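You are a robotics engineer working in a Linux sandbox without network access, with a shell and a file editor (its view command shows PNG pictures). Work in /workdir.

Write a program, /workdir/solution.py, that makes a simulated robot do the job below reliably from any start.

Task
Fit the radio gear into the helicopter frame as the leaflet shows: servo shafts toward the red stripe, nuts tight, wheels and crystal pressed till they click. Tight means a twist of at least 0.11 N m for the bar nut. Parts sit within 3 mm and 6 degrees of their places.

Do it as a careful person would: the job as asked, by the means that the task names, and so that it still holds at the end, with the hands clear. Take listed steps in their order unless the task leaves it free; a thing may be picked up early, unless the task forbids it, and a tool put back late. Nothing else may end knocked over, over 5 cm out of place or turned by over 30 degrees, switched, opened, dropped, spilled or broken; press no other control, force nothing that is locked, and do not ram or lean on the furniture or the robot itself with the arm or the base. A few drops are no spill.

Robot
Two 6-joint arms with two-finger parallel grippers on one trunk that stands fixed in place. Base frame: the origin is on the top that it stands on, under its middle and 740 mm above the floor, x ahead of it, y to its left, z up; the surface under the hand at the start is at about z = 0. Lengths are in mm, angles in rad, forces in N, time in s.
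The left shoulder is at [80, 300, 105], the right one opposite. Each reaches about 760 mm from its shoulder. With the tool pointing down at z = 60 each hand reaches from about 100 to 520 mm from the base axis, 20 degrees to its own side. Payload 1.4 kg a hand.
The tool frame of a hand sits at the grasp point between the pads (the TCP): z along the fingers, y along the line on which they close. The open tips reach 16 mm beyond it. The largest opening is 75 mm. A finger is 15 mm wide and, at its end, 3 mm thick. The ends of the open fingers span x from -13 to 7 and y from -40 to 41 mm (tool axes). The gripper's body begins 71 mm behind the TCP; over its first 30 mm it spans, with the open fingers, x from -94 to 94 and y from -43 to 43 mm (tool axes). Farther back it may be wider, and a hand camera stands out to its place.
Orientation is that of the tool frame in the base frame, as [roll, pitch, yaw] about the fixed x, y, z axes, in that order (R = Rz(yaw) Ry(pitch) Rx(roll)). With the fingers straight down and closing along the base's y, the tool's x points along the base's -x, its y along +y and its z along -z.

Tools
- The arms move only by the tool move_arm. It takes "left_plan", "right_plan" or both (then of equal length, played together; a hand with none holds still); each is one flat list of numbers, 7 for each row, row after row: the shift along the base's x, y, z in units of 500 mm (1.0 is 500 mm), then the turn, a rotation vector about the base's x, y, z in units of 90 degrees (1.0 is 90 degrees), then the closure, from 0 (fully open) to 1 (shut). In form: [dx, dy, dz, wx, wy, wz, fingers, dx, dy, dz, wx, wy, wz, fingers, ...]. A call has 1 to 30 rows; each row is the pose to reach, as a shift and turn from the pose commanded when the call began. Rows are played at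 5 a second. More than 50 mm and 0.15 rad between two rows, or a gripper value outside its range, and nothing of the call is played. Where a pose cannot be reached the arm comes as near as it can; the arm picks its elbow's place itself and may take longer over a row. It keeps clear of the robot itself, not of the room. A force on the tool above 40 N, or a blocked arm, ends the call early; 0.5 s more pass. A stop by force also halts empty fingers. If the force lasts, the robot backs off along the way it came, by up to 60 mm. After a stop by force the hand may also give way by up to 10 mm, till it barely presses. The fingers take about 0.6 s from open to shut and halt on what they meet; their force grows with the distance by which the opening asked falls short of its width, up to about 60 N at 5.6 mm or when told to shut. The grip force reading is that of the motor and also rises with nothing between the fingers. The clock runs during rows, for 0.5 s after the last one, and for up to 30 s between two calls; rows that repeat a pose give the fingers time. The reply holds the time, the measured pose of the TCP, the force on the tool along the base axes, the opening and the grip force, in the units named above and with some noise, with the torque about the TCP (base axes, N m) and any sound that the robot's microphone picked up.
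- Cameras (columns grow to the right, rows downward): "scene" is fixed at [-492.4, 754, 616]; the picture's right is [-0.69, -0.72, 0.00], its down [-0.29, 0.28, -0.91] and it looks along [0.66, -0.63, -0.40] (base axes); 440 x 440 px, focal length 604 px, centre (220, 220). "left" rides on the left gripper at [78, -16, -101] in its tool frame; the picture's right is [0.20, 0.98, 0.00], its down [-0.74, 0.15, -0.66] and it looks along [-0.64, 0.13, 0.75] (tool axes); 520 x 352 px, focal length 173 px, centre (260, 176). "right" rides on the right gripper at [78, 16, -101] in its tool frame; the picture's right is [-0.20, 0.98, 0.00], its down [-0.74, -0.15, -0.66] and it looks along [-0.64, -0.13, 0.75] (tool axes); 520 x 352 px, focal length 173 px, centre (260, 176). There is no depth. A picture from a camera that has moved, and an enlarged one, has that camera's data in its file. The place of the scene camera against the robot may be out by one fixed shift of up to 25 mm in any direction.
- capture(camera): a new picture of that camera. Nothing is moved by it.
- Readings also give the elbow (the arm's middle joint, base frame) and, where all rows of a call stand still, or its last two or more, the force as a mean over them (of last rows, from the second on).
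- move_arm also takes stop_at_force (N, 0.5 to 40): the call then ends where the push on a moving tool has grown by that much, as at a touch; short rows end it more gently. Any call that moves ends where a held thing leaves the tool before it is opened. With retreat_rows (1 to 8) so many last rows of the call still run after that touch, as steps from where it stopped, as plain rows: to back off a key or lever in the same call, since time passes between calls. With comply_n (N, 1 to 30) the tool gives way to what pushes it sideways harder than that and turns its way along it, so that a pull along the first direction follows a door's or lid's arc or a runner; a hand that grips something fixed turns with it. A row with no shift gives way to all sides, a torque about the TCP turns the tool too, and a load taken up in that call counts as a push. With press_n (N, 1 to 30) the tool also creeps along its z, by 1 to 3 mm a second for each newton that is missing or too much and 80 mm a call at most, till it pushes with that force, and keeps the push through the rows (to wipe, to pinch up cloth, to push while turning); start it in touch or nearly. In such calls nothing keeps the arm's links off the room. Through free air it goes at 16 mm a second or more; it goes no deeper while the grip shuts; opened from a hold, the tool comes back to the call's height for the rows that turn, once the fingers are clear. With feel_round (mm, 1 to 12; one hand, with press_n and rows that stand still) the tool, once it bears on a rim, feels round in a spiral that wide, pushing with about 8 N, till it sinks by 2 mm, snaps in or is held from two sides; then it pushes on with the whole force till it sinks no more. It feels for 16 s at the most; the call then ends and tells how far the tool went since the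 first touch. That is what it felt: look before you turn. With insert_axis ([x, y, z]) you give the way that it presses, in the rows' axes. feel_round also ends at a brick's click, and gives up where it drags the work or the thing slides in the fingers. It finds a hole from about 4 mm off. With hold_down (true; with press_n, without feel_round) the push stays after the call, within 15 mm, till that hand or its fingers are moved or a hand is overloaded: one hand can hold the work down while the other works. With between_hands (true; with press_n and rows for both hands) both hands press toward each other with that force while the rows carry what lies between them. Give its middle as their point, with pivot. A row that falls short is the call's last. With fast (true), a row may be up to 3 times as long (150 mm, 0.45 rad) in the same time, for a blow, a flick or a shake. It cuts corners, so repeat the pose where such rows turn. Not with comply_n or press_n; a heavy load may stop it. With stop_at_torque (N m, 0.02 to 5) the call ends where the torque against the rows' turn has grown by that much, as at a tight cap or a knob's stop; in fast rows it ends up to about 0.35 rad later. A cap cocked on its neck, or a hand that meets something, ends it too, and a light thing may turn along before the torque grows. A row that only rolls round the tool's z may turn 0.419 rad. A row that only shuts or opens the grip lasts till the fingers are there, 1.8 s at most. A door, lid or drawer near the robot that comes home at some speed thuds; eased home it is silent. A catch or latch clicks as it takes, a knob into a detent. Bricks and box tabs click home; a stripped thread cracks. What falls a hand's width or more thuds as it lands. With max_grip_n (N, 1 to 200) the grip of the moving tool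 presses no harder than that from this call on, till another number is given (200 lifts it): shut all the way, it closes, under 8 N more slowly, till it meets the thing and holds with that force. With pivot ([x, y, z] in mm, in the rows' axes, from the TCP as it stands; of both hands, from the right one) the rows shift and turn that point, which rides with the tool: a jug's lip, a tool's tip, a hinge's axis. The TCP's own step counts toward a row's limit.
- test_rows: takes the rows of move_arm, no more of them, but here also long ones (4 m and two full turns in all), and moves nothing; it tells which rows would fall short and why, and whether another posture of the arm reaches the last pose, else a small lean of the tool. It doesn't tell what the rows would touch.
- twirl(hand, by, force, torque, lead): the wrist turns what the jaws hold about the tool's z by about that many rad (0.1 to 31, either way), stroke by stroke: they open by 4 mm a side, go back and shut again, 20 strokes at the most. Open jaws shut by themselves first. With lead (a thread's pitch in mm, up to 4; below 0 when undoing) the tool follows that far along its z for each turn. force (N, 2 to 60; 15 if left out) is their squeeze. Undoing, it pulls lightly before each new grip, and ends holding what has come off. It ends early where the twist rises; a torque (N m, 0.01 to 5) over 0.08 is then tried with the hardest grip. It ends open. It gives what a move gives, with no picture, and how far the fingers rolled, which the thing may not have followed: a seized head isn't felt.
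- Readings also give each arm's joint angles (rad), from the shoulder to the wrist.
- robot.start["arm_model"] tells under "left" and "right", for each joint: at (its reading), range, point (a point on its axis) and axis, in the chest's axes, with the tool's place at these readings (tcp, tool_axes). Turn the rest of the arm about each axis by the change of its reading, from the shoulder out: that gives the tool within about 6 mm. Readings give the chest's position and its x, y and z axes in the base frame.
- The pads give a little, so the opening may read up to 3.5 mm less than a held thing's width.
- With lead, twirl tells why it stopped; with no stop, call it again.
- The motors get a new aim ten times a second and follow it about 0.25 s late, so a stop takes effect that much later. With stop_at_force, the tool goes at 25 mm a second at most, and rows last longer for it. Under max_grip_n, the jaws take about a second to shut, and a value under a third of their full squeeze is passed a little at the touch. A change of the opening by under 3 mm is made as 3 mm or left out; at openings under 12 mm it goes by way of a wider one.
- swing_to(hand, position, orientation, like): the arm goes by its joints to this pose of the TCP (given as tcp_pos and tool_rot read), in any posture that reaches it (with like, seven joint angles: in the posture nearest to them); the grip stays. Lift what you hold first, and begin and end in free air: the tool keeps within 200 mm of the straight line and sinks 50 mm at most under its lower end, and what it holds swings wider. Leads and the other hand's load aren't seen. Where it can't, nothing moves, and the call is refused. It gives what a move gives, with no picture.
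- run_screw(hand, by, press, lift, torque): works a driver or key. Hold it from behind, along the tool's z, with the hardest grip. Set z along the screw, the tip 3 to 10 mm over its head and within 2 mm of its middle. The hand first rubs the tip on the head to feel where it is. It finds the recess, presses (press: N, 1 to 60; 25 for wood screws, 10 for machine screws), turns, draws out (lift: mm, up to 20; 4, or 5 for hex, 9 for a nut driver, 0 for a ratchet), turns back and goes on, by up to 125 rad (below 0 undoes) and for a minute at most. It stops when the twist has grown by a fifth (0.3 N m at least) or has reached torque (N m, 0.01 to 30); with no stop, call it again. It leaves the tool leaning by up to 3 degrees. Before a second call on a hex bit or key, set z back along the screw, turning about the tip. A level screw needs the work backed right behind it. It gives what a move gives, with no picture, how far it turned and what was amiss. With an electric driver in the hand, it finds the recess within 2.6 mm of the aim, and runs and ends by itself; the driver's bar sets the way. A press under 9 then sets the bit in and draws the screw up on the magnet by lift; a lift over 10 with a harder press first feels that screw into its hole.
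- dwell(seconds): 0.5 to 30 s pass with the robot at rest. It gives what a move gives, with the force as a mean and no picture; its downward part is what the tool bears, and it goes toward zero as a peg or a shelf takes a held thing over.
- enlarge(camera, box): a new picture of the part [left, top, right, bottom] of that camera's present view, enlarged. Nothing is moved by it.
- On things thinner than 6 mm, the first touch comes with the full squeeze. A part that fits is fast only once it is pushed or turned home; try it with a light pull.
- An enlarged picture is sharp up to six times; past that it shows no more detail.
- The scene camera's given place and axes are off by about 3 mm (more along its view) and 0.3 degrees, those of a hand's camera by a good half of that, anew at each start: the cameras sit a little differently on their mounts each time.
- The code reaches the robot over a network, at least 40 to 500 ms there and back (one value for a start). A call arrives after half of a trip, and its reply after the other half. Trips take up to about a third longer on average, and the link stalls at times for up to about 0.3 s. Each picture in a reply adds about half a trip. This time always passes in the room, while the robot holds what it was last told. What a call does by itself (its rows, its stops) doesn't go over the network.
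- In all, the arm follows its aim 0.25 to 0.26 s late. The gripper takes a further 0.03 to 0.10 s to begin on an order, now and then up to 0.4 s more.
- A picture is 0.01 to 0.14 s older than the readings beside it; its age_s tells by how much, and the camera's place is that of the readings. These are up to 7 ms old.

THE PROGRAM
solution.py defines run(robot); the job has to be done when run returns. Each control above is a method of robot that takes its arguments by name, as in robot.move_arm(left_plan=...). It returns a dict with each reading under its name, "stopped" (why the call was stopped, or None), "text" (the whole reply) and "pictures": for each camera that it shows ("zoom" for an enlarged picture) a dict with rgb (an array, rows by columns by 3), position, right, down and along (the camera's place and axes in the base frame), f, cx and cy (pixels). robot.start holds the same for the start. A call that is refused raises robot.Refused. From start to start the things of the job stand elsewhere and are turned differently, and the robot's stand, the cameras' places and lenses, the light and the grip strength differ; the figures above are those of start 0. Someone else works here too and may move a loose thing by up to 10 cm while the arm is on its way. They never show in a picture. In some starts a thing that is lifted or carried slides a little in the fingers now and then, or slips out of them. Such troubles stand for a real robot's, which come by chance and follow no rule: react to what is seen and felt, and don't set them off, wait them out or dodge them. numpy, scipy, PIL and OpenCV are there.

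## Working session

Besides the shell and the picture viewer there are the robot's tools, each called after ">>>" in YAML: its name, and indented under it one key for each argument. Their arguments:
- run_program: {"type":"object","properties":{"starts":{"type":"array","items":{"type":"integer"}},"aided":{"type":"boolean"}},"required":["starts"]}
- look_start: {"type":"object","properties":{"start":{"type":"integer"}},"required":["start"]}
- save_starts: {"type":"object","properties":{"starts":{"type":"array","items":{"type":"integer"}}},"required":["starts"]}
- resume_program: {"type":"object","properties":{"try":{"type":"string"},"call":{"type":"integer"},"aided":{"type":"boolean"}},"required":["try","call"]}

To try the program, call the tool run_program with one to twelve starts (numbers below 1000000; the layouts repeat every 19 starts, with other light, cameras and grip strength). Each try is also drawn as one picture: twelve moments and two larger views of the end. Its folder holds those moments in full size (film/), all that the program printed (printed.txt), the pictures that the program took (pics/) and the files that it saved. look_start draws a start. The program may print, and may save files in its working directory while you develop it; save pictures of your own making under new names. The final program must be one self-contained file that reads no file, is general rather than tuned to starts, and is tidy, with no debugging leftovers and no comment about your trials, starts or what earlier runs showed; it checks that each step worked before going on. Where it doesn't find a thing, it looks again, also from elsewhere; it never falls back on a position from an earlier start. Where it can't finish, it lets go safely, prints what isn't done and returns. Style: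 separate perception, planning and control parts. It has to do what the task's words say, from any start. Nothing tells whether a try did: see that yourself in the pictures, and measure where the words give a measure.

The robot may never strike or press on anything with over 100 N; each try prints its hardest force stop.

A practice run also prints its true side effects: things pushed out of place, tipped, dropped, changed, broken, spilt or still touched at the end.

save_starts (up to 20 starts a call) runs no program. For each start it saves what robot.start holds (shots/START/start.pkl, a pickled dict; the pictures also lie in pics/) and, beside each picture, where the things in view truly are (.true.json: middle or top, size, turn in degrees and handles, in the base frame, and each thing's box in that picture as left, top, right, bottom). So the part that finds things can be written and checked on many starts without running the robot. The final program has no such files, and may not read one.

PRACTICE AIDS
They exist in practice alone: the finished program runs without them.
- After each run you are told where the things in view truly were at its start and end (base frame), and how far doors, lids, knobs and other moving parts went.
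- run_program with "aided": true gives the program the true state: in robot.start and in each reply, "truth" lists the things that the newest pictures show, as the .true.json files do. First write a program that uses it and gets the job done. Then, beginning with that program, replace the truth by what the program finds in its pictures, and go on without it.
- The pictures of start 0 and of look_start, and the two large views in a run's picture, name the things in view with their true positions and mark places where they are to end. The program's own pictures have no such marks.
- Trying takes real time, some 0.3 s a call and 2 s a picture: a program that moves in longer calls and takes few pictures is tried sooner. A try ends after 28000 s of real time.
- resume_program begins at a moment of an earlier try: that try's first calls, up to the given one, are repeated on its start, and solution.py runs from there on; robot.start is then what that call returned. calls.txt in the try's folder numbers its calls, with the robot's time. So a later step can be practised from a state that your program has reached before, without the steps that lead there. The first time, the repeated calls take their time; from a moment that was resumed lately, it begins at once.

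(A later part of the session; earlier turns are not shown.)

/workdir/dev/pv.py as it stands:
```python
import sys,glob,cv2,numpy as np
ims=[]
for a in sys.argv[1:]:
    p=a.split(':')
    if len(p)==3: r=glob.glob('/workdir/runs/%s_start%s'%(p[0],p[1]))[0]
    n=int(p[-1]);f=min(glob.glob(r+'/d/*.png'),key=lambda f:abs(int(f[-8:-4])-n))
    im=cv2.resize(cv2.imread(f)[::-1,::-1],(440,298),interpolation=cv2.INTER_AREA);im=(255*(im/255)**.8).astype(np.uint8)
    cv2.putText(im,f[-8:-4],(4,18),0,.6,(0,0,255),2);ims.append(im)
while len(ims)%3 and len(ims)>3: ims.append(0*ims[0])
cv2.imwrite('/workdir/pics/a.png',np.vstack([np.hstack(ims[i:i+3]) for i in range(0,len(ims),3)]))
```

```bash
cd /workdir; cat src/g_scene.py src/h_plan.py
```

```text
class Scene:
    """What is known of the bench: the fixtures, the parts, and how high anything else may be."""
    LEVELS = np.array([5, 14, 25, 40, 55, 70, 90, 110, 130])
    PITCH = 5

    def __init__(self, robot_bodies):
        self.parts = []
        self.fixtures = [Body(shape, np.eye(4)) for shape in (FRAME, GROUND, HOLDER, LEAFLET)]
        self.ground = Relief(self.fixtures + robot_bodies)
        cells = np.stack(np.mgrid[:Relief.SIZE[0]:self.PITCH, :Relief.SIZE[1]:self.PITCH], -1)
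        self.grid = np.dstack([cells + Relief.CORNER + self.PITCH // 2, np.zeros(cells.shape[:2])])
        self.unseen = np.where(self.ground.under(self.grid) > 0, 0, self.LEVELS[-1]).astype(np.float32)

    def others(self, part=None):
        return [known for known in self.parts if known is not part]

    def bodies(self, without=None):
        return self.fixtures + self.others(without)

    def relief(self, without=None):
        return Relief(self.others(without), self.ground)

    def finder(self, views, without=None):
        return Finder(views, self.bodies(without), self.relief(without))

    def of_kind(self, kind):
        return [part for part in self.parts if part.kind is kind]

    def fitted(self):
        return [part for part in self.parts if part.seat]

    def missing(self):
        return [kind for kind in KINDS.values() if sum(not part.out_of_reach for part in self.of_kind(kind)) < kind.count]

    def carve(self, evidence):
        """Lower the height of the unknown wherever a view sees through it."""
        for level in self.LEVELS[:-1]:
            clear = evidence.explains(self.grid + level * Z) & (self.unseen > level)
            self.unseen[clear] = level if level > self.LEVELS[0] else 0

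    def clutter(self):
        """Heights of things that are neither fixtures nor parts, on the grid of a relief."""
        solid = cv2.morphologyEx(self.unseen, cv2.MORPH_OPEN, np.ones((5, 5)))
        return cv2.resize(solid, Relief.SIZE[::-1], interpolation=cv2.INTER_NEAREST)


# ======================================================================================
# Planning: room for the hand, paths and viewpoints
# ======================================================================================

@lru_cache(32)
def finger_points(opening):
    """Points over the two fingers, closest together at the tips."""
    points = []
    for z in (16, 12, 7, 1, -6, -14, -24, -35, -46, -56):
        front, rear, inner, back = (np.interp(-z, -FINGER[:, 0], FINGER[:, k]) for k in (1, 2, 3, 4))
        for share in np.linspace(0, 1, 4 if z > 0 else 6):
            x = front + 1 + share * (rear - front - 1)
            points += [(x, inner, z), (x, back + share * (inner + 3 - back), z)]
    points = np.array(points) + opening / 2 * Y
    return np.vstack([points, points * [1, -1, 1]])


BODY_POINTS = np.vstack([HAND_BODY.corners, HAND_BODY.skin[0][:150]])


# Balls that cover the forearm and the hand, and rods (two ends and a radius) that cover the fixed robot.
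HAND_BALLS = np.array([[-44, 0, -160], [-44, 0, -75], [80, 0, -110], [-10, 0, -20.]])
BALL_RADII = np.array([60, 55, 50, 50, 55, 85, 45, 60])
ROBOT_RODS = [((0, 0, 50), (-250, 0, 600), 40), ((0, 0, 0), (0, 0, 40), 60),
              *(((60, 300 * way, 0), (60, 300 * way, 105), 60) for way in (1, -1)),
              *(((60, 220 * way, 0), (60, 380 * way, 0), 55) for way in (1, -1))]


def ball_centres(tool, points):
    forearm = np.linspace(points[..., 2, :], points[..., 3, :], 4, axis=-2)
    return np.concatenate([forearm, carry(tool, HAND_BALLS)], -2)


def self_room(hand, joints):
    """How far (mm), at the least, the forearm and the hand keep from the trunk, the arms' feet and their own upper arm."""
    tool, points, _ = chain(hand, joints)
    balls = ball_centres(tool, points)[..., 2:, :]
    rods = ROBOT_RODS + [(points[..., 1:2, :], points[..., 2:3, :], 30)]
    return np.min([(from_segment(balls, a, b) - BALL_RADII[2:] - radius).min(-1) for a, b, radius in rods], 0)


def strain(calibration, joints):
    """A cost for postures near the joints' limits, true or as read, or near the robot itself; infinite beyond."""
    offset = calibration.errors[:6]
    room = np.minimum(joints - np.maximum(offset, 0) - JOINT_LOW, JOINT_HIGH - joints + np.minimum(offset, 0))
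    cost = np.where(room.min(-1) > 0.06, (np.maximum(1 - room / 0.25, 0) ** 2).sum(-1), np.inf)
    fine = np.isfinite(cost)
    if fine.any():
        clear = self_room(calibration.hand, joints[fine])
        cost[fine] += np.where(clear > -50, np.maximum(1.2 - clear / 35, 0) ** 2, np.inf)
    return cost


def arm_balls(calibration, joints):
    return carry(calibration.base, ball_centres(*chain(calibration.hand, joints)[:2]))


def room_between(balls, others):
    """The gap between an arm, in one or many postures, and another one."""
    return (norm(balls[..., None, :] - others) - BALL_RADII[:, None] - BALL_RADII).min((-1, -2))


class Space:
    """The room that a hand has among the things on the bench."""

    def __init__(self, relief, clutter, other_hand):
        self.relief, self.other_hand = relief, other_hand
        self.tight, self.roomy, self.wide = (self.grown(relief.heights, by) for by in (1, 4, 12))
        self.clutter = self.grown(clutter, 4)

    @staticmethod
    def grown(heights, by):
        kernel = cv2.MORPH_ELLIPSE if by < 5 else cv2.MORPH_RECT
        return cv2.dilate(heights, cv2.getStructuringElement(kernel, (2 * by + 1,) * 2))

    def gaps(self, points, *maps):
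        cells = self.relief.cells(points)
        return [(points[..., 2] - heights[cells]).min(-1) for heights in maps]

    def headroom(self, tools, opening, load=()):
        """How far (mm) the hand and its load are above everything, with a wide berth."""
        points = carry(tools, np.vstack([BODY_POINTS, finger_points(round(opening))[::3], *load]))
        apart = norm(points[..., :2] - self.other_hand[:2]).min(-1) > 100
        return np.where(apart, np.minimum(*self.gaps(points, self.wide, self.clutter)), -np.inf)

    def crowding(self, tools, opening):
        """A cost for working this close to things; infinite where the hand would meet one."""
        tight, roomy, soft = self.gaps(carry(tools, finger_points(round(opening))), self.tight, self.roomy, self.clutter)
        body = carry(tools, BODY_POINTS)
        near, wide, brushing = self.gaps(body, self.roomy, self.wide, self.clutter)
        depth = np.maximum(-np.minimum(soft, brushing), 0)
        cost = np.clip(-roomy / 4, 0, 1) + np.clip(1 - wide / 12, 0, 1.5) ** 2 + depth / 2
        apart = norm(body[..., :2] - self.other_hand[:2]).min(-1) > 110
        return np.where((tight > -0.3) & (near > 3) & (depth < 20) & apart, cost, np.inf)


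def plan_path(calibration, space, start, end, opening, load=(), berth=25):
    """Postures from one to another, raised at the shoulder wherever the way is not clear."""
    ends = calibration.tool(np.array([start, end]))
    count = int(max(norm(ends[1, :3, 3] - ends[0, :3, 3]) / 10, np.abs(end - start).max() / 0.06)) + 3
    path = np.linspace(start, end, count)
    shares = np.linspace(0, count - 1, count)
    first, last = np.clip(space.headroom(ends, opening, load), 14, berth)
    wanted = np.minimum(np.minimum(first + 8 * shares, last + 8 * shares[::-1]), berth) - 1
    lifts = np.arange(0, 0.9, 0.03)
    choices = path[:, None] - lifts[:, None] * SHOULDER_JOINT
    room = np.minimum(space.headroom(calibration.tool(choices), opening, load), self_room(calibration.hand, choices) + berth)
    needed = lifts[(room >= np.minimum(wanted, room.max(1))[:, None]).argmax(1)]
    raised = (needed - 0.02 * np.abs(shares[:, None] - shares)).max(1)
    return np.vstack([start, path - raised[:, None] * SHOULDER_JOINT, end])


class Viewpoints:
    """Random reachable postures from which a hand's camera has a target above its fingers."""

    def __init__(self, calibration, targets, distances, elevations, count=1500):
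        targets = np.reshape(targets, (-1, 3))
        self.targets = targets[RANDOM.integers(len(targets), size=count)]
        azimuth, roll = RANDOM.uniform(0, 2 * np.pi, (2, count, 1))
        gaze = turn(azimuth * Z) @ turn((90 + RANDOM.uniform(*elevations, (count, 1))) * DEG * Y) @ turn(roll * Z)
        in_picture = RANDOM.uniform([-0.45, -0.65, 1], [0.45, -0.35, 1], (count, 3))
        eyes = self.targets - gaze[..., 2] * RANDOM.uniform(*distances, (count, 1))
        cameras = pose(eyes, gaze @ swing(in_picture, Z))
        tools = cameras @ inverse(calibration.mount)
        joints = calibration.joints(tools)
        strains = strain(calibration, joints)
        self.targets, self.cameras, self.tools, self.joints, self.strains = (
            values[strains < 0.5] for values in (self.targets, cameras, tools, joints, strains))
        self.eyes = self.cameras[:, :3, 3]

    def best(self, cost, space, opening, load=(), bodies=()):
        """The cheapest posture that is clear of things and has a free line of sight, or None."""
        for k in np.argsort(cost):
            if space.headroom(self.tools[k], opening, load) > 25:
                if (cast(bodies, self.eyes[k], self.targets[k] + 6 * COMPASS + 3 * Z)[0] > 0.97).mean() > 0.8:
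                    return self.joints[k]
        return None


def way_to_watch(calibration, start, space, part, other_eye, other_balls, bodies):
    """A path to where a hand's camera sees a part across the other camera's line of sight, or None.

    other_balls covers the other arm in each of the postures that it will take meanwhile.
    """
    middle = carry(part.pose, part.shape.middle)
    choices = Viewpoints(calibration, middle, (190, 400), (18, 55), 8000)
    if not len(choices.joints):
        return None
    sight = choices.eyes - middle
    cost = (3 * (unit(sight) @ unit(other_eye - middle)) ** 2 + norm(sight) / 200 + choices.strains
            + 6 * (unit(sight)[:, 2] - 0.6) ** 2 + np.abs(choices.joints - start).max(1) / 6)
    points, normals, _ = (values[:30] for values in part.shape.skin)
    facing = np.maximum(normals @ part.pose[:3, :3].T @ sight.T, 1e-6)
    hidden = np.average([cast(bodies, spot, choices.eyes)[0] < 1 for spot in carry(part.pose, points - unit(normals))], 0, facing)

    def apart(joints):
        return np.min([room_between(arm_balls(calibration, joints), balls) for balls in other_balls], 0)

    cost += 6 * hidden + np.maximum(1 - apart(choices.joints) / 60, 0)
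    for k in [k for k in np.argsort(cost) if apart(choices.joints[k]) > 25][:200]:
        if space.headroom(choices.tools[k], FULL_OPENING) > 25:
            path = plan_path(calibration, space, start, choices.joints[k], FULL_OPENING)
            if apart(path).min() > min(15, apart(start) - 1):
                return path
    return None


def in_plain_view(cameras, points):
    """Whether each camera has each point near, below it and clear of its fingers."""
    local = carry(inverse(cameras), points)
    away = norm(local)
    flat = local[..., :2] / np.maximum(local[..., 2:], 1e-3)
    steep = cameras[..., 2:3, 3] - points[:, 2] > 0.62 * away
    return steep & (away < 430) & (np.abs(flat[..., 0]) < 1.35) & (np.abs(flat[..., 1] + 0.55) < 0.38)
```

```bash
cd /workdir; cat src/k_handle.py src/l_job.py
```

```text
# ======================================================================================
# The job: taking hold of parts and setting them down
# ======================================================================================

GRIP_FORCE = 30.0
ENTRY_HOVER = 16.0


def on_frame(part):
    return ((part.middle > FRAME.low + 14 * Z) & (part.middle < FRAME.high + 100 * Z)).all()


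class Handler(Surveyor):
    """Takes parts in a grasp that suits their seat, watches that they stay held, and sets them in."""

    def surroundings(self, part):
        """Each hand's calibration, and its room for working on a part."""
        return ({hand: arm.calibration for hand, arm in self.arms.items()},
                {hand: self.space(arm, part) for hand, arm in self.arms.items()})

    def plan(self, part, seat, shunned):
        return TransferPlanner(part, *self.surroundings(part), shunned).plan(seat.pose, seat.depth + ENTRY_HOVER)

    def attainable(self, transfer):
        """Whether the hand can get to a grasp; close to its own body, the robot is asked."""
        arm, tool = self.arms[transfer.hand], transfer.start @ transfer.grasp.tool
        postures = arm.calibration.joints(np.array([hovering(tool), *shifted(tool, 5 * COMPASS[::2])]))
        if self_room(arm.hand, postures).min() > 5:
            return True
        self.rest(self.arms[other(arm.hand)])
        path = plan_path(arm.calibration, self.space(arm), arm.joints, postures[0], FULL_OPENING)
        return arm.can_follow([*path[::len(path) // 24 + 1], *postures], max(transfer.grasp.width + 22, 50))

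    def replan(self, arm, seat):
        """A carry for the part as it really sits in the fingers."""
        grasp = Grasp(inverse(arm.grip), carry(inverse(arm.grip), PAD), arm.opening, 0.0)
        planner = TransferPlanner(arm.held, *self.surroundings(arm.held))
        transfer = planner.plan(shifted(seat.pose, 2 * Z), seat.depth + ENTRY_HOVER, arm.hand, grasp)
        if transfer is None:
            raise Setback("the part cannot be set down as it is held")
        transfer.end = shifted(transfer.end, -2 * Z * transfer.final)
        return transfer

    def deliver(self, part, seat, transfer):
        """Carry a part to its seat, or to where it can be taken anew."""
        arm = self.arms[transfer.hand]
        self.pick(arm, part, transfer)
        for moved in range(4):
            if part.kind.difference(arm.grip, inverse(transfer.grasp.tool)) > 4:
                transfer = self.replan(arm, seat)
            elif moved:
                break
            above = shifted(transfer.end, (seat.depth + ENTRY_HOVER if transfer.final else HOVER) * Z)
            self.travel(arm, arm.posture_for(above @ inverse(arm.grip)))
            arm.anchor()
            self.check_grip(arm)
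        if transfer.final:
            self.insert(arm, seat, transfer.end)
        else:
            self.set_down(arm, transfer.end)

    def check_part(self, arm, part, views=()):
        """Look closely at a loose part from where the arm is; gives the view, or None if it is not there."""
        view = self.close_view(arm, part.middle, 1.15 * part.shape.radius + 8)
        sighting = self.scene.finder([*views, view], part).relocate(part)
        if not (sighting.sure or sighting.likely and part.kind.difference(sighting.pose, part.pose) < 6):
            return None
        part.pose, part.information = part.kind.nearest(sighting.pose, part.pose), sighting.information
        return view

    def study(self, part):
        """Look at an awkward part, and at what is round it, from two sides."""
        views, nearer = [], self.nearer_hand(part.middle)

        def likeness(choices):
            return sum(4 * unit(choices.eyes - part.middle) @ unit(view.eye - part.middle) for view in views)

        for arm in [self.arms[nearer]] * 3 + [self.arms[other(nearer)]] * 2:
            if len(views) < 2 and part in self.scene.parts and self.viewpoint(arm, part.middle, (200, 300), (42, 68), likeness):
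                views += filter(None, [self.check_part(arm, part, views)])
                self.scan(arm)
        part.studied = True
        if not views or part not in self.scene.parts:
            self.lose(part)

    def pick(self, arm, part, transfer):
        grasp, space = transfer.grasp, self.space(arm, part)
        part.pose = transfer.start
        opening = min((min(grasp.width + extra, FULL_OPENING) for extra in (22, 15, 9)),
                      key=lambda o: space.crowding(part.pose @ grasp.tool, o) - 0.03 * o)
        self.travel(arm, arm.posture_for(hovering(part.pose @ grasp.tool)), max(opening, 50))
        arm.anchor()
        if on_frame(part):
            self.post_watcher(arm, part, part.pose, arm.tool)
        if not (self.measure(part).support > 0.6 if on_frame(part) else self.check_part(arm, part)):
            self.lose(part)
            raise Setback("the part is gone")
        tool = part.pose @ grasp.tool
        if part.kind.difference(part.pose, transfer.start) > 10 or np.isinf(space.crowding(hovering(tool, 2), grasp.width + 6)):
            raise Setback("the part is not where it was")
        arm.set_opening(opening)
        arm.reach(hovering(tool), tolerance(3, 10, 3, 3))
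        arm.reach(tool, tolerance(1.5, 1.2, 1.5, 2), tries=3)
        arm.relax(0, max_grip_n=GRIP_FORCE)
        arm.set_opening(0)
        if not -4 < arm.opening - grasp.width < 4:
            raise Setback("the fingers missed the part")
        arm.held, arm.grip = part, grasp.closed_on(inverse(arm.tool) @ part.pose)
        arm.straight(hovering(arm.tool))
        self.check_grip(arm)

    def doubt_about(self, part, arm=None):
        """The prior for measuring a part; the fingers tell more of a small part's tilt than pictures do."""
        if arm is None or part.shape.radius > 20:
            return stiffness(1.5, 0.05 if part.shape is not NUT else 0.01)
        return stiffness(1.5, [0.003, 0.02 if part.shape is not NUT else 0.004, 0.003], arm.tool)

    def check_grip(self, arm):
        """See how the held part sits in the fingers."""
        part = arm.held
        view = self.close_view(arm, carry(arm.tool @ arm.grip, part.shape.middle), part.shape.radius + 8)
        prior = stiffness([1.5, 0.3, 1.5], [0.01, 0.06 if part.shape is not NUT else 0.01, 0.01], arm.tool)
        fit = track(part, [view], self.scene.bodies(part), prior, arm.tool)
        if arm.opening < 2 or fit.support < 0.5:
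            raise Setback("the part is not properly held")
        arm.grip = part.kind.nearest(inverse(arm.tool) @ fit.pose, arm.grip)

    def post_watcher(self, arm, part, place, tool):
        """Bring the other arm's camera to where it sees a part at a place, past this arm's tool."""
        watcher = self.arms[other(arm.hand)]
        bodies = [*self.scene.bodies(part), Body(HAND_BODY, tool), Body(arm.fingers.shape, tool), *arm.bodies()]
        postures = arm.calibration.joints(np.array([arm.tool, shifted(tool, -25 * Z), hovering(tool)]))
        path = way_to_watch(watcher.calibration, watcher.joints, self.space(watcher, part), Body(part.shape, place),
                            (tool @ arm.calibration.mount)[:3, 3],
                            arm_balls(arm.calibration, postures[np.isfinite(postures).all(1)]), bodies)
        if path is None:
            raise Setback("there is no place to watch from")
        watcher.follow(path, opening=FULL_OPENING)
        watcher.anchor()

    def gauged_view(self, arm, point, radius):
        """A close view in which the frame tells just where the arm is, and whether it did tell."""
        view = self.close_view(arm, point, radius)
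        for slack in (1.5, 4):
            fit = fit_edges(FRAME, np.eye(4), [view], self.scene.bodies()[1:], stiffness(slack / 1.5, slack / 500), slack, pivot=point)
            if fit.support > 0.58 + slack / 30 and fit.count > 60:
                arm.local_error += arm.posture_for(inverse(fit.pose) @ arm.tool) - arm.joints
                return view, True
        return view, False

    def measure(self, part, arms=None, prior=None):
        """Measure a part's pose on or over the frame, with both cameras unless others are named."""
        arms = arms or list(self.arms.values())
        holder = next((arm for arm in arms if arm.held is part), None)
        if holder:
            part.pose = holder.tool @ holder.grip
        views, gauged = zip(*(self.gauged_view(arm, part.pose[:3, 3], max(55, part.shape.radius + 8)) for arm in arms))
        self.misgauged = 0 if any(gauged) else self.misgauged + 1
        if self.misgauged > 1:
            raise Setback("the frame is not where it was")
        views = [self.placed(view, arm) for arm, view in zip(arms, views)]
        prior = self.doubt_about(part, holder) if prior is None else prior
        fit = track(part, views, self.scene.bodies(part), prior, holder and holder.tool)
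        part.pose = part.kind.nearest(fit.pose, part.pose)
        if holder:
            holder.grip = inverse(holder.tool) @ part.pose
        return fit

    def align(self, arm, entry, allowed, gap=4.0):
        """Bring the held part over a pose, so that a stroke of the shoulder takes it there; gives that stroke."""
        for attempt in range(16):
            if self.measure(arm.held).support < 0.45:
                raise Setback("the part is out of sight")
            goal, point = entry @ inverse(arm.grip), arm.grip[:3, 3]
            if norm(arm.miss(goal, point)[3:]) > 25 * DEG:
                raise Setback("the part has turned in the fingers")
            height = -arm.miss(goal, point)[2]
            there = arm.calibration.tool(arm.joints + arm.shoulder_turn(height))
            miss = step_between(there @ pose(point), goal @ pose(point))
            fine = np.abs(miss) < allowed * max(1, attempt / 7)
            if fine.all() and height < 2 * gap:
                return height
            if fine[2:].all() and norm(miss[:2]) < 1.5 and 0.8 < height < 2 * gap:
                arm.creep(miss[:3], point)
            else:
                arm.glide(arm.posture_for(goal) - arm.shoulder_turn(gap))
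                arm.anchor()
        raise Setback("the part could not be lined up")

    def insert(self, arm, seat, end):
        """Line the held part up, slide it home, press it if it is to click, and let go."""
        part, entry = arm.held, shifted(end, seat.depth * Z)
        self.post_watcher(arm, part, entry, entry @ inverse(arm.grip))
        for _ in range(4):
            height = self.align(arm, entry, seat.allowed)
            arm.clicked = False
            arm.stroke(height + 5)
            self.measure(part)
            if part.pose[2, 3] < entry[2, 3] - 1.6:
                break
            arm.stroke(-5)
            arm.anchor()
        else:
            raise Setback("the part does not go in")
        rest = part.pose[2, 3] - end[2, 3] - seat.proud
        if rest > 1:
            arm.straight(shifted(end, seat.proud * Z) @ inverse(arm.grip), 3, comply_n=30)
        if part.kind.clicks:
            arm.press(arm.grip[:3, 3])
        part.fast = arm.clicked
        self.release(arm)
        if self.measure(part).support < 0.5:
            self.lose(part)

    def set_down(self, arm, station):
        part, goal = arm.held, station @ inverse(arm.grip)
        arm.reach(shifted(goal, 5 * Z), tolerance(4, 2.5, 1.5, 5))
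        arm.stroke(2 - arm.miss(goal, PAD)[2])
        arm.grip = inverse(arm.tool) @ self.scene.relief(part).settle(part.shape, arm.tool @ arm.grip)
        self.release(arm)
        arm.relax(max(arm.opening, 50))
        part.pose = self.scene.relief(part).settle(part.shape, part.kind.levelled(part.pose))
        if not self.check_part(arm, part):
            self.lose(part)

    def release(self, arm):
        """Open the fingers wide enough to pass what stands out above them, and draw back."""
        span = 2 * np.abs(carry(arm.grip, arm.held.shape.corners)[:, 1]).max()
        arm.held.pose, arm.held.information = arm.tool @ arm.grip, None
        arm.held = None
        arm.relax(12 + span if arm.opening + 5 < span < 63 else arm.opening + 10)
        arm.straight(hovering(arm.tool))


# ======================================================================================
# The job: the leaflet's steps
# ======================================================================================

ATTEMPTS = 16
AWKWARD_COST = 8.0
TIGHT = 0.24  # N m beyond the joints' friction; the task asks for 0.11
NUT_OPENING = 30.0
FINGER_CORNER = np.array([5, 0, 16.0])


class Fitter(Handler):
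    """Fills the seats one by one, makes each part fast and checks it."""

    def work(self):
        self.begin()
        for _ in range(len(SEATS) + 6):
            if not self.open_seats():
                return
            seat = self.open_seats()[0]
            self.install(seat)
            if all(later.kind is not seat.kind for later in self.open_seats()):
                self.review(seat.kind)

    def open_seats(self):
        filled = [part.seat for part in self.scene.parts] if self.scene else []
        return [seat for seat in SEATS if seat not in filled]

    def loose(self, kind):
        return [part for part in self.scene.of_kind(kind) if part.seat is None]

    def install(self, seat):
        shunned, troubled = [], False
        for _ in range(ATTEMPTS):
            try:
                if troubled:
                    self.recover()
                troubled = False
                self.find_lost(seat)
                if not self.occupant(seat):
                    self.supply(seat, shunned)
                part = self.occupant(seat)
                if part and self.secure(part, seat):
                    part.seat = seat
                    return
            except Setback:
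                troubled = True
        raise Setback(f"a {seat.kind.name} could not be fitted")

    def occupant(self, seat):
        return next((part for part in self.loose(seat.kind) if seat.holds(part.pose, seat.proud)), None)

    def supply(self, seat, shunned):
        """Make the best carry toward a seat; a part that lies on the frame goes first."""
        for _ in range(12):
            parts = [part for part in self.loose(seat.kind) if not part.out_of_reach]
            if not parts:
                return self.look_for_more(seat.kind)
            options = [(part, self.plan(part, seat, shunned)) for part in list(filter(on_frame, parts)) or parts]
            part, transfer = min(options, key=lambda option: option[1].cost if option[1] else np.inf)
            if not part.studied and (transfer is None or transfer.cost > AWKWARD_COST or part.leaning):
                return self.study(part)
            if transfer is None:
                part.out_of_reach = True
                continue
            attainable = self.attainable(transfer)
            shunned.append((transfer.hand, transfer.start @ transfer.grasp.tool, 1.0 if attainable else np.inf))
            if attainable:
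                return self.deliver(part, seat, transfer)

    def look_for_more(self, kind):
        """Search the bench; if no other part of a kind turns up, give those out of reach a new look."""
        self.seek(kind)
        if all(part.out_of_reach for part in self.loose(kind)):
            for part in self.loose(kind):
                part.out_of_reach = part.studied = False

    def recover(self):
        """After a setback: get the hands empty and up, and find the frame anew if it has moved."""
        for arm in self.arms.values():
            arm.anchor()
            if arm.held:
                self.unload(arm)
            if self.space(arm).headroom(arm.tool, arm.opening) < 40:
                arm.relax(arm.opening + 10)
                arm.straight(hovering(arm.tool, 40))
        if self.misgauged > 1:
            self.misgauged = 0
            for arm in self.arms.values():
                arm.calibration.sightings.clear()
                self.find_frame(arm)
                self.gauge(arm)

    def unload(self, arm):
        """Put aside what a hand still holds, or note that it has slipped out."""
        part = arm.held
        arm.set_opening(0)
        part.pose = arm.tool @ arm.grip
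        if arm.opening > 3:
            arm.straight(shifted(arm.tool, np.clip(20 - self.space(arm).headroom(arm.tool, arm.opening, arm.load), 1, 40) * Z), 5)
            station = TransferPlanner(part, *self.surroundings(part)).anywhere(arm.hand, arm.grip, arm.opening)
            if station is not None:
                self.travel(arm, arm.posture_for(shifted(station, HOVER * Z) @ inverse(arm.grip)))
                return self.set_down(arm, station)
            self.set_down(arm, self.scene.relief(part).settle(part.shape, part.pose))
        else:
            arm.held = None
            self.lose(part)

    def find_lost(self, seat):
        """Look for parts that have slipped or been moved: in the seat, and round where they were."""
        while self.lost:
            part = self.lost.pop()
            last = part.middle
            if norm((last - seat.pose[:3, 3])[:2]) < 15:
                part.pose = shifted(seat.pose, seat.proud * Z)
                if self.inspect(part).support > 0.7 and seat.holds(part.pose, seat.proud):
                    self.scene.parts.append(part)
                    continue
            self.seek(part.kind, last)

    def inspect(self, part, prior=None):
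        """Go and measure a part on the frame with one camera."""
        busy = self.busy_arm()
        top = part.middle * [1, 1, 0] + carry(part.pose, part.shape.corners)[:, 2].max() * Z
        for arm in [busy, self.arms[other(busy.hand)]] * 2:
            if self.viewpoint(arm, top, (170, 240), (42, 62), lambda choices: 0):
                return self.measure(part, [arm], prior)
        raise Setback("there is no place to look from")

    def review(self, kind):
        """Before the next step, see that what is not yet held down is still in its place."""
        names = {"servo": ["servo"], "bar": ["bar"], "crystal": list(POCKETS)}.get(kind.name, [])
        for part in [part for part in self.scene.parts if part.kind.name in names]:
            seat, before = part.seat, part.pose
            for _ in range(3):
                part.pose = before
                seen = self.inspect(part).support > 0.55
                if seen and seat.holds(part.pose):
                    break
            else:
                part.seat = None
                if not seen:
                    self.lose(part)

    def secure(self, part, seat):
        """Make a part that sits in its place fast; gives whether it is."""
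        if part.shape is NUT:
            self.screw_down(part, seat)
        elif part.kind.clicks and not part.fast:
            self.push_home(part)
        else:
            return seat.holds(part.pose)
        self.inspect(part, stiffness([0.2, 0.2, 2], 0.01))
        return part.fast and seat.holds(part.pose)

    def take_stance(self, part, point, pinch, opening, least_lean=0):
        """Bring a hand over a point of a part; gives the arm and the run of poses that it has there."""
        hand, tools = stances(*self.surroundings(part), point, pinch, opening, least_lean)
        if len(tools) < 2:
            raise Setback("there is no room for the hand")
        arm = self.arms[hand]
        self.travel(arm, arm.posture_for(tools[len(tools) // 2]) - 0.06 * SHOULDER_JOINT, NUT_OPENING)
        arm.anchor()
        self.gauged_view(arm, point, 55)
        return arm, tools

    def push_home(self, part):
        """Press on a part's top with the shut fingers."""
        arm, tools = self.take_stance(part, carry(part.pose, part.shape.high * Z), FINGER_CORNER, 0, 10)
        tool = tools[len(tools) // 2]
        arm.set_opening(0)
        arm.reach(shifted(tool, 4 * Z), tolerance(1.2, 2, 3, 10), FINGER_CORNER)
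        arm.clicked = False
        arm.stroke(1 - arm.miss(tool, FINGER_CORNER)[2])
        arm.press(FINGER_CORNER)
        part.fast = True
        arm.straight(hovering(arm.tool))
        arm.set_opening(FULL_OPENING)

    def screw_down(self, nut, seat):
        """Run a nut down its stud in a light grip, then tighten it in a hard one."""
        axis = seat.pose[:3, 3]
        arm, tools = self.take_stance(nut, axis + 7 * Z, PAD, NUT_OPENING)
        middle = len(tools) // 2
        lead = THREAD_PITCH * norm(step_between(tools[0], tools[1])[3:]) * (len(tools) - 1) / (2 * np.pi)
        height = max(nut.pose[2, 3] - axis[2], 0)
        arm.reach(shifted(tools[middle], height * Z), tolerance(2, 1.5, 2, 5))
        arm.sweep(shifted(tools[middle::-1], height * Z))
        friction = np.array([twist for _, twist in self.felt_turn(arm, shifted(tools, height * Z), axis)])
        friction = np.polyval(np.polyfit(range(len(friction)), friction, 2), range(len(friction)))
        reached = len(tools) - 1
        for height in np.arange(height, -2.5, -lead):
            stroke = shifted(tools, max(height, 0) * Z)
            arm.sweep(stroke[reached::-1])
            arm.anchor()
            arm.reach(stroke[0], tolerance(3, 2.2, 2, 5), tries=2)
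            arm.relax(0, max_grip_n=14 if height > 0.8 + lead else 60)
            if height > 0.8 + lead:
                arm.sweep(stroke, push=1.0)
            else:
                for (reached, twist), idle in zip(self.felt_turn(arm, stroke, axis), friction):
                    nut.fast = twist - idle > TIGHT
                    if nut.fast:
                        break
            arm.relax(NUT_OPENING)
            arm.anchor()
            nut.pose = shifted(seat.pose, max(height - lead, 0) * Z)
            if nut.fast:
                break
        arm.follow(np.array([arm.joints, arm.joints - 0.08 * SHOULDER_JOINT]), 10)

    def felt_turn(self, arm, tools, axis):
        """Turn a little at a time; yields how far the turn has got and the twist that is read there."""
        for index in range(2, len(tools), 2):
            arm.sweep(tools[index - 2:index + 1])
            first = arm.twist(axis)
            arm.wait()
            yield index, (first + arm.twist(axis)) / 2

    def stand_back(self):
        """Let go of anything held and bring both hands clear."""
        for step in (self.recover, *(partial(self.rest, arm) for arm in self.arms.values())):
            try:
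                step()
            except Setback as setback:
                print(f"While standing back: {setback}.")


def run(robot):
    fitter = Fitter(robot)
    try:
        fitter.work()
    except Setback as setback:
        print(f"Stopped: {setback}.")
    fitter.stand_back()
    names = [seat.kind.name for seat in fitter.open_seats()]
    print("Not fitted: " + ", ".join(names) + "." if names else "All parts are fitted.")
```

```bash
cd /workdir; cat src/j_look.py
```

```text
# ======================================================================================
# The job: looking round
# ======================================================================================

TILES = ([0, 0, 268, 181], [252, 0, 520, 181])
SEARCH_POINTS = BENCH[8::14, 16::14].reshape(-1, 3) + MAT_TOP * Z


def resting_posture(hand):
    heading = turn(25 * DEG * side(hand) * Z) @ turn(-35 * DEG * Y) @ DOWN
    return joints_for(hand, pose([255, 395 * side(hand), 220], heading))


class Surveyor:
    """Moves the arms through free air and keeps the scene up to date with their cameras."""

    def __init__(self, robot):
        self.arms = {hand: Arm(robot, hand) for hand in HANDS}
        self.scene = None
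        self.lost = []
        self.misgauged = 0
        self.reach = max(arm.tool[0, 3] for arm in self.arms.values()) + 85

    def space(self, arm, without=None):
        idle = self.arms[other(arm.hand)]
        resting = idle.calibration.tool(resting_posture(idle.hand))[:3, 3]
        if self.scene is None:
            unknown = Shape([block(2000, 2000, (0, Scene.LEVELS[-1]), "wood"),
                             block((self.reach, 1000), 2000, (0, 500), "wood")])
            relief = Relief([Body(shape, arm.calibration.base) for shape in (unknown, TRUNK)])
            return Space(relief, relief.heights, resting)
        return Space(self.scene.relief(without or arm.held), self.scene.clutter(), resting)

    def travel(self, arm, joints, opening=None):
        """Bring an arm to a posture by a clear way, with the other arm at rest."""
        self.rest(self.arms[other(arm.hand)])
        self.cross(arm, joints, opening)

    def rest(self, arm):
        if np.abs(arm.joints - resting_posture(arm.hand)).max() > 0.25:
            self.cross(arm, resting_posture(arm.hand))

    def busy_arm(self):
        return max(self.arms.values(), key=lambda arm: norm(arm.joints - resting_posture(arm.hand)))

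    def cross(self, arm, joints, opening=None):
        widest = max(arm.opening, opening or 0)
        arm.local_error[:] = 0
        arm.follow(plan_path(arm.calibration, self.space(arm), arm.joints, joints, widest, arm.load), opening=opening)

    def view(self, arm, box=None):
        return self.placed(arm.picture(box), arm)

    def placed(self, view, arm):
        """An arm's view, with its camera and the robot's bodies put where they are now believed to be."""
        idle = self.arms[other(arm.hand)]
        view.camera = arm.camera
        view.blockers = [arm.fingers, *arm.bodies()[:3], *idle.bodies(), Body(HAND_BODY, idle.tool), idle.fingers,
                         Body(TRUNK, arm.calibration.base)]
        if arm.held:
            arm.held.pose = arm.tool @ arm.grip
        return view

    def close_view(self, arm, point, radius):
        across = COMPASS @ swing(Z, point - arm.camera[:3, 3]).T
        return self.view(arm, arm.box_round(point + radius * across))

    def viewpoint(self, arm, targets, distances, elevations, cost):
        """Go to the best posture for a look at one of the targets; cost rates the choices."""
        choices = Viewpoints(arm.calibration, targets, distances, elevations)
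        if not len(choices.joints):
            return False
        effort = np.abs(choices.joints - arm.joints).max(1) / 3 + choices.strains
        bodies = [b for b in self.scene.bodies() if norm(carry(b.pose, b.shape.middle) - targets).min() > 15] if self.scene else []
        joints = choices.best(effort + cost(choices), self.space(arm), FULL_OPENING, arm.load, bodies)
        if joints is None:
            return False
        try:
            self.travel(arm, joints, FULL_OPENING)
        except Setback:
            arm.anchor()
            return False
        return True

    def begin(self):
        """Raise the hands, find the frame, gauge both arms on it and take stock of the bench."""
        for arm in self.arms.values():
            arm.calibration.base = pose(-400 * X)
            raised = nudged(arm.tool, np.array([-50, 0, 80, 0, -25 * DEG, 0]))
            arm.follow(np.linspace(arm.joints, arm.calibration.joints(raised), 5))
        for arm in self.arms.values():
            self.cross(arm, resting_posture(arm.hand))
            arm.anchor()
        for arm in self.arms.values():
            self.find_frame(arm)
            self.gauge(arm)
        self.search(np.full(len(SEARCH_POINTS), 2.0), lambda: False, 10)

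    def find_frame(self, arm):
        """Look ahead for the frame and put the arm's base in the frame's axes."""
        calibration, fitted = arm.calibration, self.scene.fitted() if self.scene else []
        for attempt in range(8):
            ahead = carry(calibration.base, [380, 130 * (attempt % 3 - 1) * (attempt > 0) + 60, 30])
            self.viewpoint(arm, FRAME.middle if self.scene else ahead, (260, 380), (45, 70), lambda choices: 0)
            wide = self.view(arm)
            arm.mat_colour = wide.mat_colour = mat_colour_in(wide.rgb[:wide.size[1] // 2])
            spread = [35, 35, 0] if self.scene else [130, 320, 0]
            centre = np.zeros(3) if self.scene else carry(calibration.base, [420, 50, 0])
            guesses = pose(centre + RANDOM.uniform(-1, 1, (700, 3)) * spread, turn(RANDOM.normal(0, 0.2, (700, 1)) * Z))
            rough = find_frame([wide], guesses, np.array([25, 25, 8]), np.array([0.05, 0.05, 0.15]), fitted)
            near = self.view(arm, arm.box_round(carry(rough.pose, FRAME.corners * 1.15)))
            fit = find_frame([near], np.tile(rough.pose, (100, 1, 1)), np.full(3, 12), np.full(3, 0.05), fitted)
            if fit.support > 0.72 and fit.count > 250 - 5 * len(fitted):
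                self.enter_world(arm, fit)
                return
        raise Setback("the helicopter frame was not found")

    def enter_world(self, arm, fit):
        camera = arm.camera
        level = pose(fit.pose[:3, 3] * [1, 1, 0], turn(turn_of(fit.pose) * Z))
        arm.calibration.base = inverse(level) @ arm.calibration.base
        arm.calibration.add_frame(arm.read, arm.aim - arm.read, camera, fit)
        if self.scene is None:
            base = self.arms[other(arm.hand)].calibration.base = arm.calibration.base
            self.scene = Scene([Body(TRUNK, base)] + [each.bodies()[0] for each in self.arms.values()])

    def gauge(self, arm, wanted=5):
        """Calibrate an arm by looking at the frame and its own fingers in unlike postures."""
        calibration, fitted = arm.calibration, self.scene.fitted()

        def sameness(choices):
            seen = np.array([joints for joints, *_ in calibration.sightings])
            return -2 * norm((choices.joints[:, None] - seen) * [1, 1.5, 1, 1.5, 1.5, 0.7]).min(1)

        for _ in range(2 * wanted):
            self.viewpoint(arm, [[0, y, DECK + 5] for y in (-70, 0, 70)], (170, 260), (52, 75), sameness)
            view = self.view(arm, arm.box_round(FRAME.corners))
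            doubt = 1 / len(calibration.sightings)
            fit = fit_frame([view], np.eye(4), fitted, 3, stiffness(8, 0.04))
            if fit.support < 0.8:
                guesses = np.tile(np.eye(4), (150, 1, 1))
                fit = find_frame([view], guesses, np.full(3, 25 * doubt), np.full(3, 0.08 * doubt), fitted)
            if fit.support > 0.72 and fit.count > 250 - 5 * len(fitted):
                calibration.add_frame(arm.read, arm.aim - arm.read, view.camera, fit)
            if len(calibration.finger_fits) < 3:
                self.gauge_fingers(arm)
            if len(calibration.sightings) >= wanted:
                return self.gauge_colour(arm)
        raise Setback(f"the {arm.hand} arm could not be calibrated")

    def gauge_fingers(self, arm):
        tips = finger_points(round(arm.opening))
        view = arm.picture(arm.box_round(carry(arm.tool, tips[tips[:, 2] > -30] * 1.1)))
        view.camera = arm.calibration.mount
        fit = fit_edges(hand_shape(arm.opening), np.eye(4), [view], [], stiffness(1.5, 0.003), 1.5, pivot=view.eye)
        if fit.support > 0.6:
            arm.calibration.add_fingers(inverse(fit.pose) @ view.camera, fit.information)

    def gauge_colour(self, arm):
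        view = self.view(arm)
        pixels = np.mgrid[2:view.size[0]:6, 2:view.size[1]:6].reshape(2, -1).T
        on_mat = cast(self.scene.fixtures + view.blockers, view.eye, view.eye + view.rays(pixels))[1] == MATERIAL["mat"]
        if on_mat.sum() > 50:
            arm.mat_colour = np.median(colour_features(cv2.blur(view.rgb, (5, 5))[tuple(pixels[on_mat].T[::-1])]), 0)

    def search(self, interest, done, looks):
        """Scan the bench, the most interesting points first, till done() or nothing is left."""
        interest = interest * (self.scene.ground.under(SEARCH_POINTS) < 100)
        for _ in range(looks):
            wanted = np.maximum(interest, 0) ** 2
            shares = {hand: wanted * (self.nearer_hand(SEARCH_POINTS) == hand) for hand in HANDS}
            busy = self.busy_arm().hand
            arm = self.arms[max(HANDS, key=lambda hand: shares[hand].sum() * (3 if hand == busy else 1))]
            if done() or wanted.sum() < 4:
                return
            share = shares[arm.hand]
            targets = SEARCH_POINTS[RANDOM.choice(len(share), 100, p=share / share.sum())]

            def missed(choices):
                seen = in_plain_view(choices.cameras, SEARCH_POINTS) @ wanted
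                return -4 * seen / (seen.max() + 1e-9)

            if self.viewpoint(arm, targets, (230, 340), (50, 72), missed):
                view = self.scan(arm)
                tops = SEARCH_POINTS + self.scene.ground.under(SEARCH_POINTS)[:, None] * Z
                free = cast(self.scene.fixtures + view.blockers, view.eye, tops)[0] > 1
                interest = interest - free * in_plain_view(view.camera, SEARCH_POINTS)

    def lose(self, part):
        self.scene.parts = self.scene.others(part)
        self.lost.append(part)

    def seek(self, kind, near=None):
        """Search for one more part of a kind: round a point, or else everywhere."""
        known = self.scene.of_kind(kind)

        def found():
            return any(part not in known for part in self.scene.of_kind(kind))

        if near is None:
            self.search(np.full(len(SEARCH_POINTS), 2.0), found, 12)
        else:
            self.search(4 * np.exp(-(norm((SEARCH_POINTS - near)[:, :2]) / 130) ** 2), found, 5)

    def nearer_hand(self, points):
        away = [norm(points - carry(self.arms[hand].calibration.base, shoulder(hand))) for hand in HANDS]
        return np.array(HANDS)[np.argmin(away, 0)]

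    def scan(self, arm):
        """Forget the loose parts that are gone from the camera's view, and take in new ones."""
        scene = self.scene
        for box in TILES:
            view = self.view(arm, box)
            finder = scene.finder([view])
            gone = [part for part in scene.others(arm.held) if part.seat is None and finder.evidence[0].lacks(part)]
            if gone:
                scene.parts = [part for part in scene.parts if part not in gone]
                finder = scene.finder([view])
            evidence, known = finder.evidence[0], len(scene.parts)
            for kind in scene.missing():
                for _, spot in sorted(evidence.spots(kind, scene.ground), key=lambda s: -s[0])[:3 * kind.count + 1]:
                    if kind in scene.missing() and cast(scene.parts[known:], view.eye, spot[None])[2][0] < 0:
                        self.examine(arm, kind, spot, finder)
            scene.carve(Evidence(view, scene.bodies()) if len(scene.parts) > known else evidence)
        return view

    def examine(self, arm, kind, spot, finder):
        """Look closely at a spot if a part may be there, and add the part if it is."""
        sight = finder.views[0].eye - spot
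        spot = finder.glimpse(kind, spot) if norm(sight) < 480 and unit(sight)[2] > 0.55 else None
        if spot is None:
            return
        view = self.close_view(arm, spot, 1.3 * kind.shape.radius + 8)
        sighting = self.scene.finder([view]).locate(kind, spot)
        if sighting and sighting.sure:
            self.scene.parts.append(Part(kind.shape, sighting.pose, kind, sighting.information))
```

```bash
cd /workdir; cat src/i_control.py; python3 dev/pv.py 032:200:415 032:201:651
```

```text
# ======================================================================================
# Control: the soft joints and the cameras
# ======================================================================================

class Setback(Exception):
    """A step did not go as planned."""


SAG = np.array([0, -0.55, -0.55, -2, -4, 0]) * 1e-3
FRICTION = np.array([6.5, 3, 5, 12, 13, 12]) * 1e-3
FRICTION_PER_TORQUE = np.array([0, 2.2, 2.2, 5, 6, 0]) * 1e-3
RUN_UP = 0.025
LANDING_WAYS = np.array([1, 1, -1, 1, 1, 1])
CREEP_PULLS = 0.8 * np.array([[1, 0, 0, 0, 0, 0], [0, 0, 1, 1, 0, 0]])
PRESS_FORCES = (5, 10, 15, 20, 24, 28)
CREEP_TIME = np.array([42, 110, 55, 140, 350, 260.])


def resting_lag(hand, joints, ways):
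    """How far each joint comes to rest behind its aim, by the way (-1 to 1) that it was pulled."""
    torque = weight_torque(hand, joints)
    return SAG * torque + ways * (FRICTION + FRICTION_PER_TORQUE * np.abs(torque))


def picture_pose(picture):
    axes = np.transpose([picture["right"], picture["down"], picture["along"]])
    return pose(picture["position"], turn(turn_of(axes)))


class Arm:
    """One arm.  Its aim is what the motors are told; its joints are where it truly is."""

    def __init__(self, robot, hand):
        self.robot, self.hand = robot, hand
        self.reply = robot.dwell(seconds=0.5)
        self.lens = robot.capture(camera=hand)["pictures"][hand]
        self.calibration = Calibration(hand, inverse(self.read_pose) @ picture_pose(self.lens))
        self.trim = np.zeros(6)
        self.read = joints_for(hand, self.read_pose)
        self.aim = self.read.copy()
        self.local_error = np.zeros(6)
        self.asked_opening = FULL_OPENING
        self.held, self.grip = None, None
        self.mat_colour = PLAIN_MAT
        self.clicked = False

    def reading(self, name):
        return np.asarray(self.reply[f"{self.hand}_{name}"], float)

    @property
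    def read_pose(self):
        return pose(self.reading("tcp_pos"), Rotation.from_euler("xyz", self.reading("tool_rot")).as_matrix())

    @property
    def opening(self):
        return float(self.reading("width"))

    @property
    def joints(self):
        return self.read + self.correction(self.read, self.aim - self.read)

    @property
    def tool(self):
        return self.calibration.tool(self.joints)

    @property
    def camera(self):
        return self.tool @ self.calibration.mount

    @property
    def fingers(self):
        return Body(hand_shape(round(2 * self.opening) / 2), self.tool)

    @property
    def load(self):
        """Points of the held part in the tool's axes, as a list of none or one array."""
        return [carry(self.grip, self.held.shape.skin[0][:50])] if self.held else []

    def bodies(self):
        base = self.calibration.base
        return [Body(body.shape, base @ body.pose) for body in arm_bodies(self.hand, self.joints)]

    def correction(self, joints, lag):
        return self.calibration.correction(self.calibration.terms(joints, lag)) + self.local_error

    def aim_for(self, joints, ways):
        """The aim that brings the joints to rest here when they come moving in these ways."""
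        lag = resting_lag(self.hand, joints, ways)
        return joints + lag - self.correction(joints, lag)

    def call(self, control, **arguments):
        try:
            return getattr(self.robot, control)(**arguments)
        except self.robot.Refused as refusal:
            raise Setback(str(refusal)) from refusal

    def note(self, reply):
        """Take in the readings after a move."""
        self.reply = reply
        self.read = joints_for(self.hand, self.read_pose, stretch=True)
        self.clicked |= bool(re.search("heard:.*(snap|click)", reply["text"]))
        if reply["stopped"]:
            self.aim = self.read.copy()
            raise Setback(reply["stopped"])

    def wait(self, seconds=0.5):
        self.note(self.call("dwell", seconds=seconds))

    def rows(self, aims, openings):
        """The argument that has the robot run through these aims and openings."""
        steps = step_between(tool_pose(self.hand, self.aim), tool_pose(self.hand, aims))
        closure = np.clip(1 - np.broadcast_to(openings, len(aims)) / FULL_OPENING, 0, 1)
        return {f"{self.hand}_plan": np.c_[steps[:, :3] / 500, steps[:, 3:] / (90 * DEG), closure].ravel().tolist()}

    def can_follow(self, postures, opening):
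        """Whether the robot itself finds that the arm can run through these postures."""
        aims = [self.aim_for(joints, 0) for joints in postures]
        return "fall short" not in self.call("test_rows", **self.rows(aims, opening))["text"]

    def play(self, aims, opening=None, **options):
        """Send these aims as rows, with more rows between those that lie too far apart."""
        aims = np.vstack([self.aim, aims])
        steps = step_between(tool_pose(self.hand, aims[:-1]), tool_pose(self.hand, aims[1:]))
        counts = np.maximum(norm(steps[:, :3]) / 46, norm(steps[:, 3:]) / 0.14).astype(int) + 2
        aims = np.vstack([np.linspace(a, b, count)[1:] for a, b, count in zip(aims, aims[1:], counts)])
        openings = np.broadcast_to(self.asked_opening if opening is None else opening, len(aims))
        for first in range(0, len(aims), 30):
            some = slice(first, first + 30)
            reply = self.call("move_arm", **self.rows(aims[some], openings[some]), **options)
            self.aim, self.asked_opening = aims[some][-1], openings[some][-1]
            self.note(reply)
            shortfall = re.search(r"short by ([\d.]+) mm and ([\d.]+) rad", reply["text"])
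            if shortfall and float(shortfall[1]) + 100 * float(shortfall[2]) > 15:
                raise Setback("the arm fell short")

    def anchor(self, pull=0.0):
        """Aim the motors outright at where the joints are, since errors add up from call to call."""
        aim = self.aim_for(self.joints, pull)
        tool = tool_pose(self.hand, aim)
        try:
            reply = self.call("swing_to", hand=self.hand, position=tool[:3, 3].tolist(),
                              orientation=Rotation.from_matrix(tool[:3, :3]).as_euler("xyz").tolist())
            self.aim = aim
            self.note(reply)
        except Setback:
            self.play([aim], comply_n=30)

    def follow(self, path, pace=40.0, opening=None, **options):
        """Run along a path of postures by up to pace mm a row, easing in and out."""
        tools = tool_pose(self.hand, path)
        steps = step_between(tools[:-1], tools[1:])
        length = np.r_[0, np.cumsum(np.maximum(norm(steps[:, :3]) / pace, norm(steps[:, 3:]) / 0.12) + 1e-6)]
        count = int(np.ceil(length[-1] + 2.5))
        speed = np.minimum(np.minimum(np.arange(1, count + 1) / 3, np.arange(count, 0, -1) / 4), 1)
        marks = np.cumsum(speed) / speed.sum() * length[-1]
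        postures = np.transpose([np.interp(marks, length, column) for column in path.T])
        ways, aims = np.zeros(6), []
        for before, posture in zip([path[0], *postures], postures):
            ways = np.clip(ways + (posture - before) / 0.008, -1, 1)
            aims.append(self.aim_for(posture, ways))
        self.play([*aims, aims[-1]], opening, **options)

    def miss(self, goal, point):
        """The step from the tool to a goal, taken at a point that rides with the tool."""
        return step_between(self.tool @ pose(point), goal @ pose(point))

    def posture_for(self, tool):
        joints = self.calibration.joints(tool)
        if not (np.minimum(joints - JOINT_LOW, JOINT_HIGH - joints) > -0.02).all():
            raise Setback("the place is out of reach")
        return joints

    def glide(self, target, pace=10.0):
        """Bring the joints exactly to a nearby posture.

        A stuck joint cannot make a small step, so it backs off first and takes a run-up.
        The joints that have far to go set off when those have landed, and the shoulder comes down last.
        """
        start = self.joints
        rows = []
        if target[1] - start[1] < RUN_UP and self.tool[2, 3] - self.calibration.tool(target)[2, 3] < 12:
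            start[1] = target[1] - 1.5 * RUN_UP
            rows.append(self.aim_for(start, -SHOULDER_JOINT))
        far = np.abs(target - start) > 0.8 * RUN_UP
        ways = np.where(far, np.sign(target - start), LANDING_WAYS)
        end = self.aim_for(target, ways) + ways * self.trim
        waiting = self.aim_for(start, -SHOULDER_JOINT * len(rows))
        back = np.where(far, waiting, self.aim_for(target - ways * RUN_UP, -ways))
        ready = np.where(far, self.aim_for(start, ways), end)
        step = step_between(*tool_pose(self.hand, [start, target]))
        count = int(max(norm(step[:3]) / pace, norm(step[3:]) / 0.07)) + 4
        self.play([*rows, back, *np.linspace(back, ready, 8), *np.linspace(ready, end, count)[1:], end], comply_n=30)
        self.trim += 0.3 * np.clip(ways * (target - self.joints), -0.006, 0.006) - 0.05 * self.trim

    def reach(self, goal, allowed, point=TIP, tries=4):
        """Bring the tool to a goal in free air, to within the allowed shift and turn."""
        for attempt in range(tries):
            if (np.abs(self.miss(goal, point)) < allowed).all():
                return
            if attempt:
                self.anchor()
            self.glide(self.posture_for(goal))
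        if (np.abs(self.miss(goal, point)) > allowed + tolerance(3, 3, 3, 3)).any():
            raise Setback("the hand did not get there")

    def creep(self, shift, point):
        """Ease a point of the tool sideways, by pulling on the joints too gently to break them loose."""
        band = resting_lag(self.hand, self.read, 1) - resting_lag(self.hand, self.read, 0)
        motion = self.calibration.jacobian(self.joints, carry(self.tool, point))[:3]
        times = np.linalg.solve(motion @ np.vstack([CREEP_PULLS * band / CREEP_TIME, SHOULDER_JOINT]).T, shift)[:2]
        longest = max(np.abs(times).max(), 2.0)
        self.anchor(times / longest @ CREEP_PULLS)
        self.wait(min(longest, 20) - 1)
        self.anchor()

    def stroke(self, depth):
        """Lower the tool by the shoulder alone, so that the other joints keep their places."""
        start = self.joints
        end = start + self.shoulder_turn(depth)
        rows = np.linspace(self.aim_for(start, np.sign(end - start)), self.aim_for(end, np.sign(end - start)), 4)
        self.play(rows, comply_n=30)

    def shoulder_turn(self, depth):
        return SHOULDER_JOINT * -depth / self.calibration.jacobian(self.joints, self.tool[:3, 3])[2, 1]

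    def effort(self, force, point, joints=None):
        """What must be added to the aim for a force (N) at a point of the tool."""
        joints = self.joints if joints is None else joints
        place = carry(self.calibration.tool(joints), point)
        return force @ self.calibration.jacobian(joints, place)[:3] / 1000 / JOINT_STIFFNESS

    def press(self, point):
        """Push down with a point of the tool, harder and harder till something clicks."""
        for force in PRESS_FORCES:
            done = self.clicked
            aim = self.aim_for(self.joints, SHOULDER_JOINT) + self.effort(-force * Z, point)
            self.play([*np.linspace(self.aim, aim, 5)[1:], aim, aim])
            if done:
                break
        self.play(np.linspace(self.aim, self.aim_for(self.joints, 0), 5)[1:])

    def sweep(self, tools, push=0.0):
        """Run through closely spaced poses, leading each joint by its friction and pushing down a little."""
        path = np.array([self.posture_for(tool) for tool in tools])
        ways = np.tanh(np.gradient(path, axis=0) / 0.002)
        self.play([self.aim_for(joints, way) + self.effort(-push * Z, TIP, joints) for joints, way in zip(path, ways)])

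    def twist(self, axis_point):
        """The torque (N m) that the readings show against a clockwise turn about an upright axis."""
        lever = (self.tool[:3, 3] - axis_point) @ self.calibration.base[:3, :3] / 1000
        return (self.reading("moment") + np.cross(lever, self.reading("wrist_force")))[2]

    def straight(self, goal, pace=10.0, **options):
        """Move the tool along a straight line."""
        start = self.tool
        path = self.calibration.joints(nudged(start, np.linspace(0, step_between(start, goal), 6)))
        self.follow(np.vstack([self.joints, path[np.isfinite(path).all(1)]]), pace, **options)

    def relax(self, opening=None, **options):
        """Let the motors stop pulling, so that the joints neither creep nor press."""
        self.play([self.aim_for(self.joints, 0)], opening, comply_n=30, **options)

    def set_opening(self, opening, **options):
        self.play([self.aim], opening, **options)

    def picture(self, box=None):
        """A view from the hand's camera: all of it, or a box of it enlarged."""
        if box is None:
            picture = self.call("capture", camera=self.hand)["pictures"][self.hand]
        else:
            picture = self.call("enlarge", camera=self.hand, box=[int(v) for v in box])["pictures"]["zoom"]
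        self.read = joints_for(self.hand, self.calibration.reading_at(picture_pose(picture), self.read_pose), stretch=True)
        return View(picture, self.camera, self.mat_colour)

    def box_round(self, points, least=87):
        """The box of the camera's view that holds these points."""
        lens = View(self.lens, self.camera, self.mat_colour)
        pixels = np.clip(lens.project(points)[0], 0, lens.size)
        size = np.rint(lens.size * np.clip(((np.ptp(pixels, 0) + 4) / lens.size).max(), least / lens.size[0], 1))
        corner = np.clip(np.rint((pixels.min(0) + pixels.max(0) - size) / 2), 0, lens.size - size)
        return [*corner, *(corner + size)]
```

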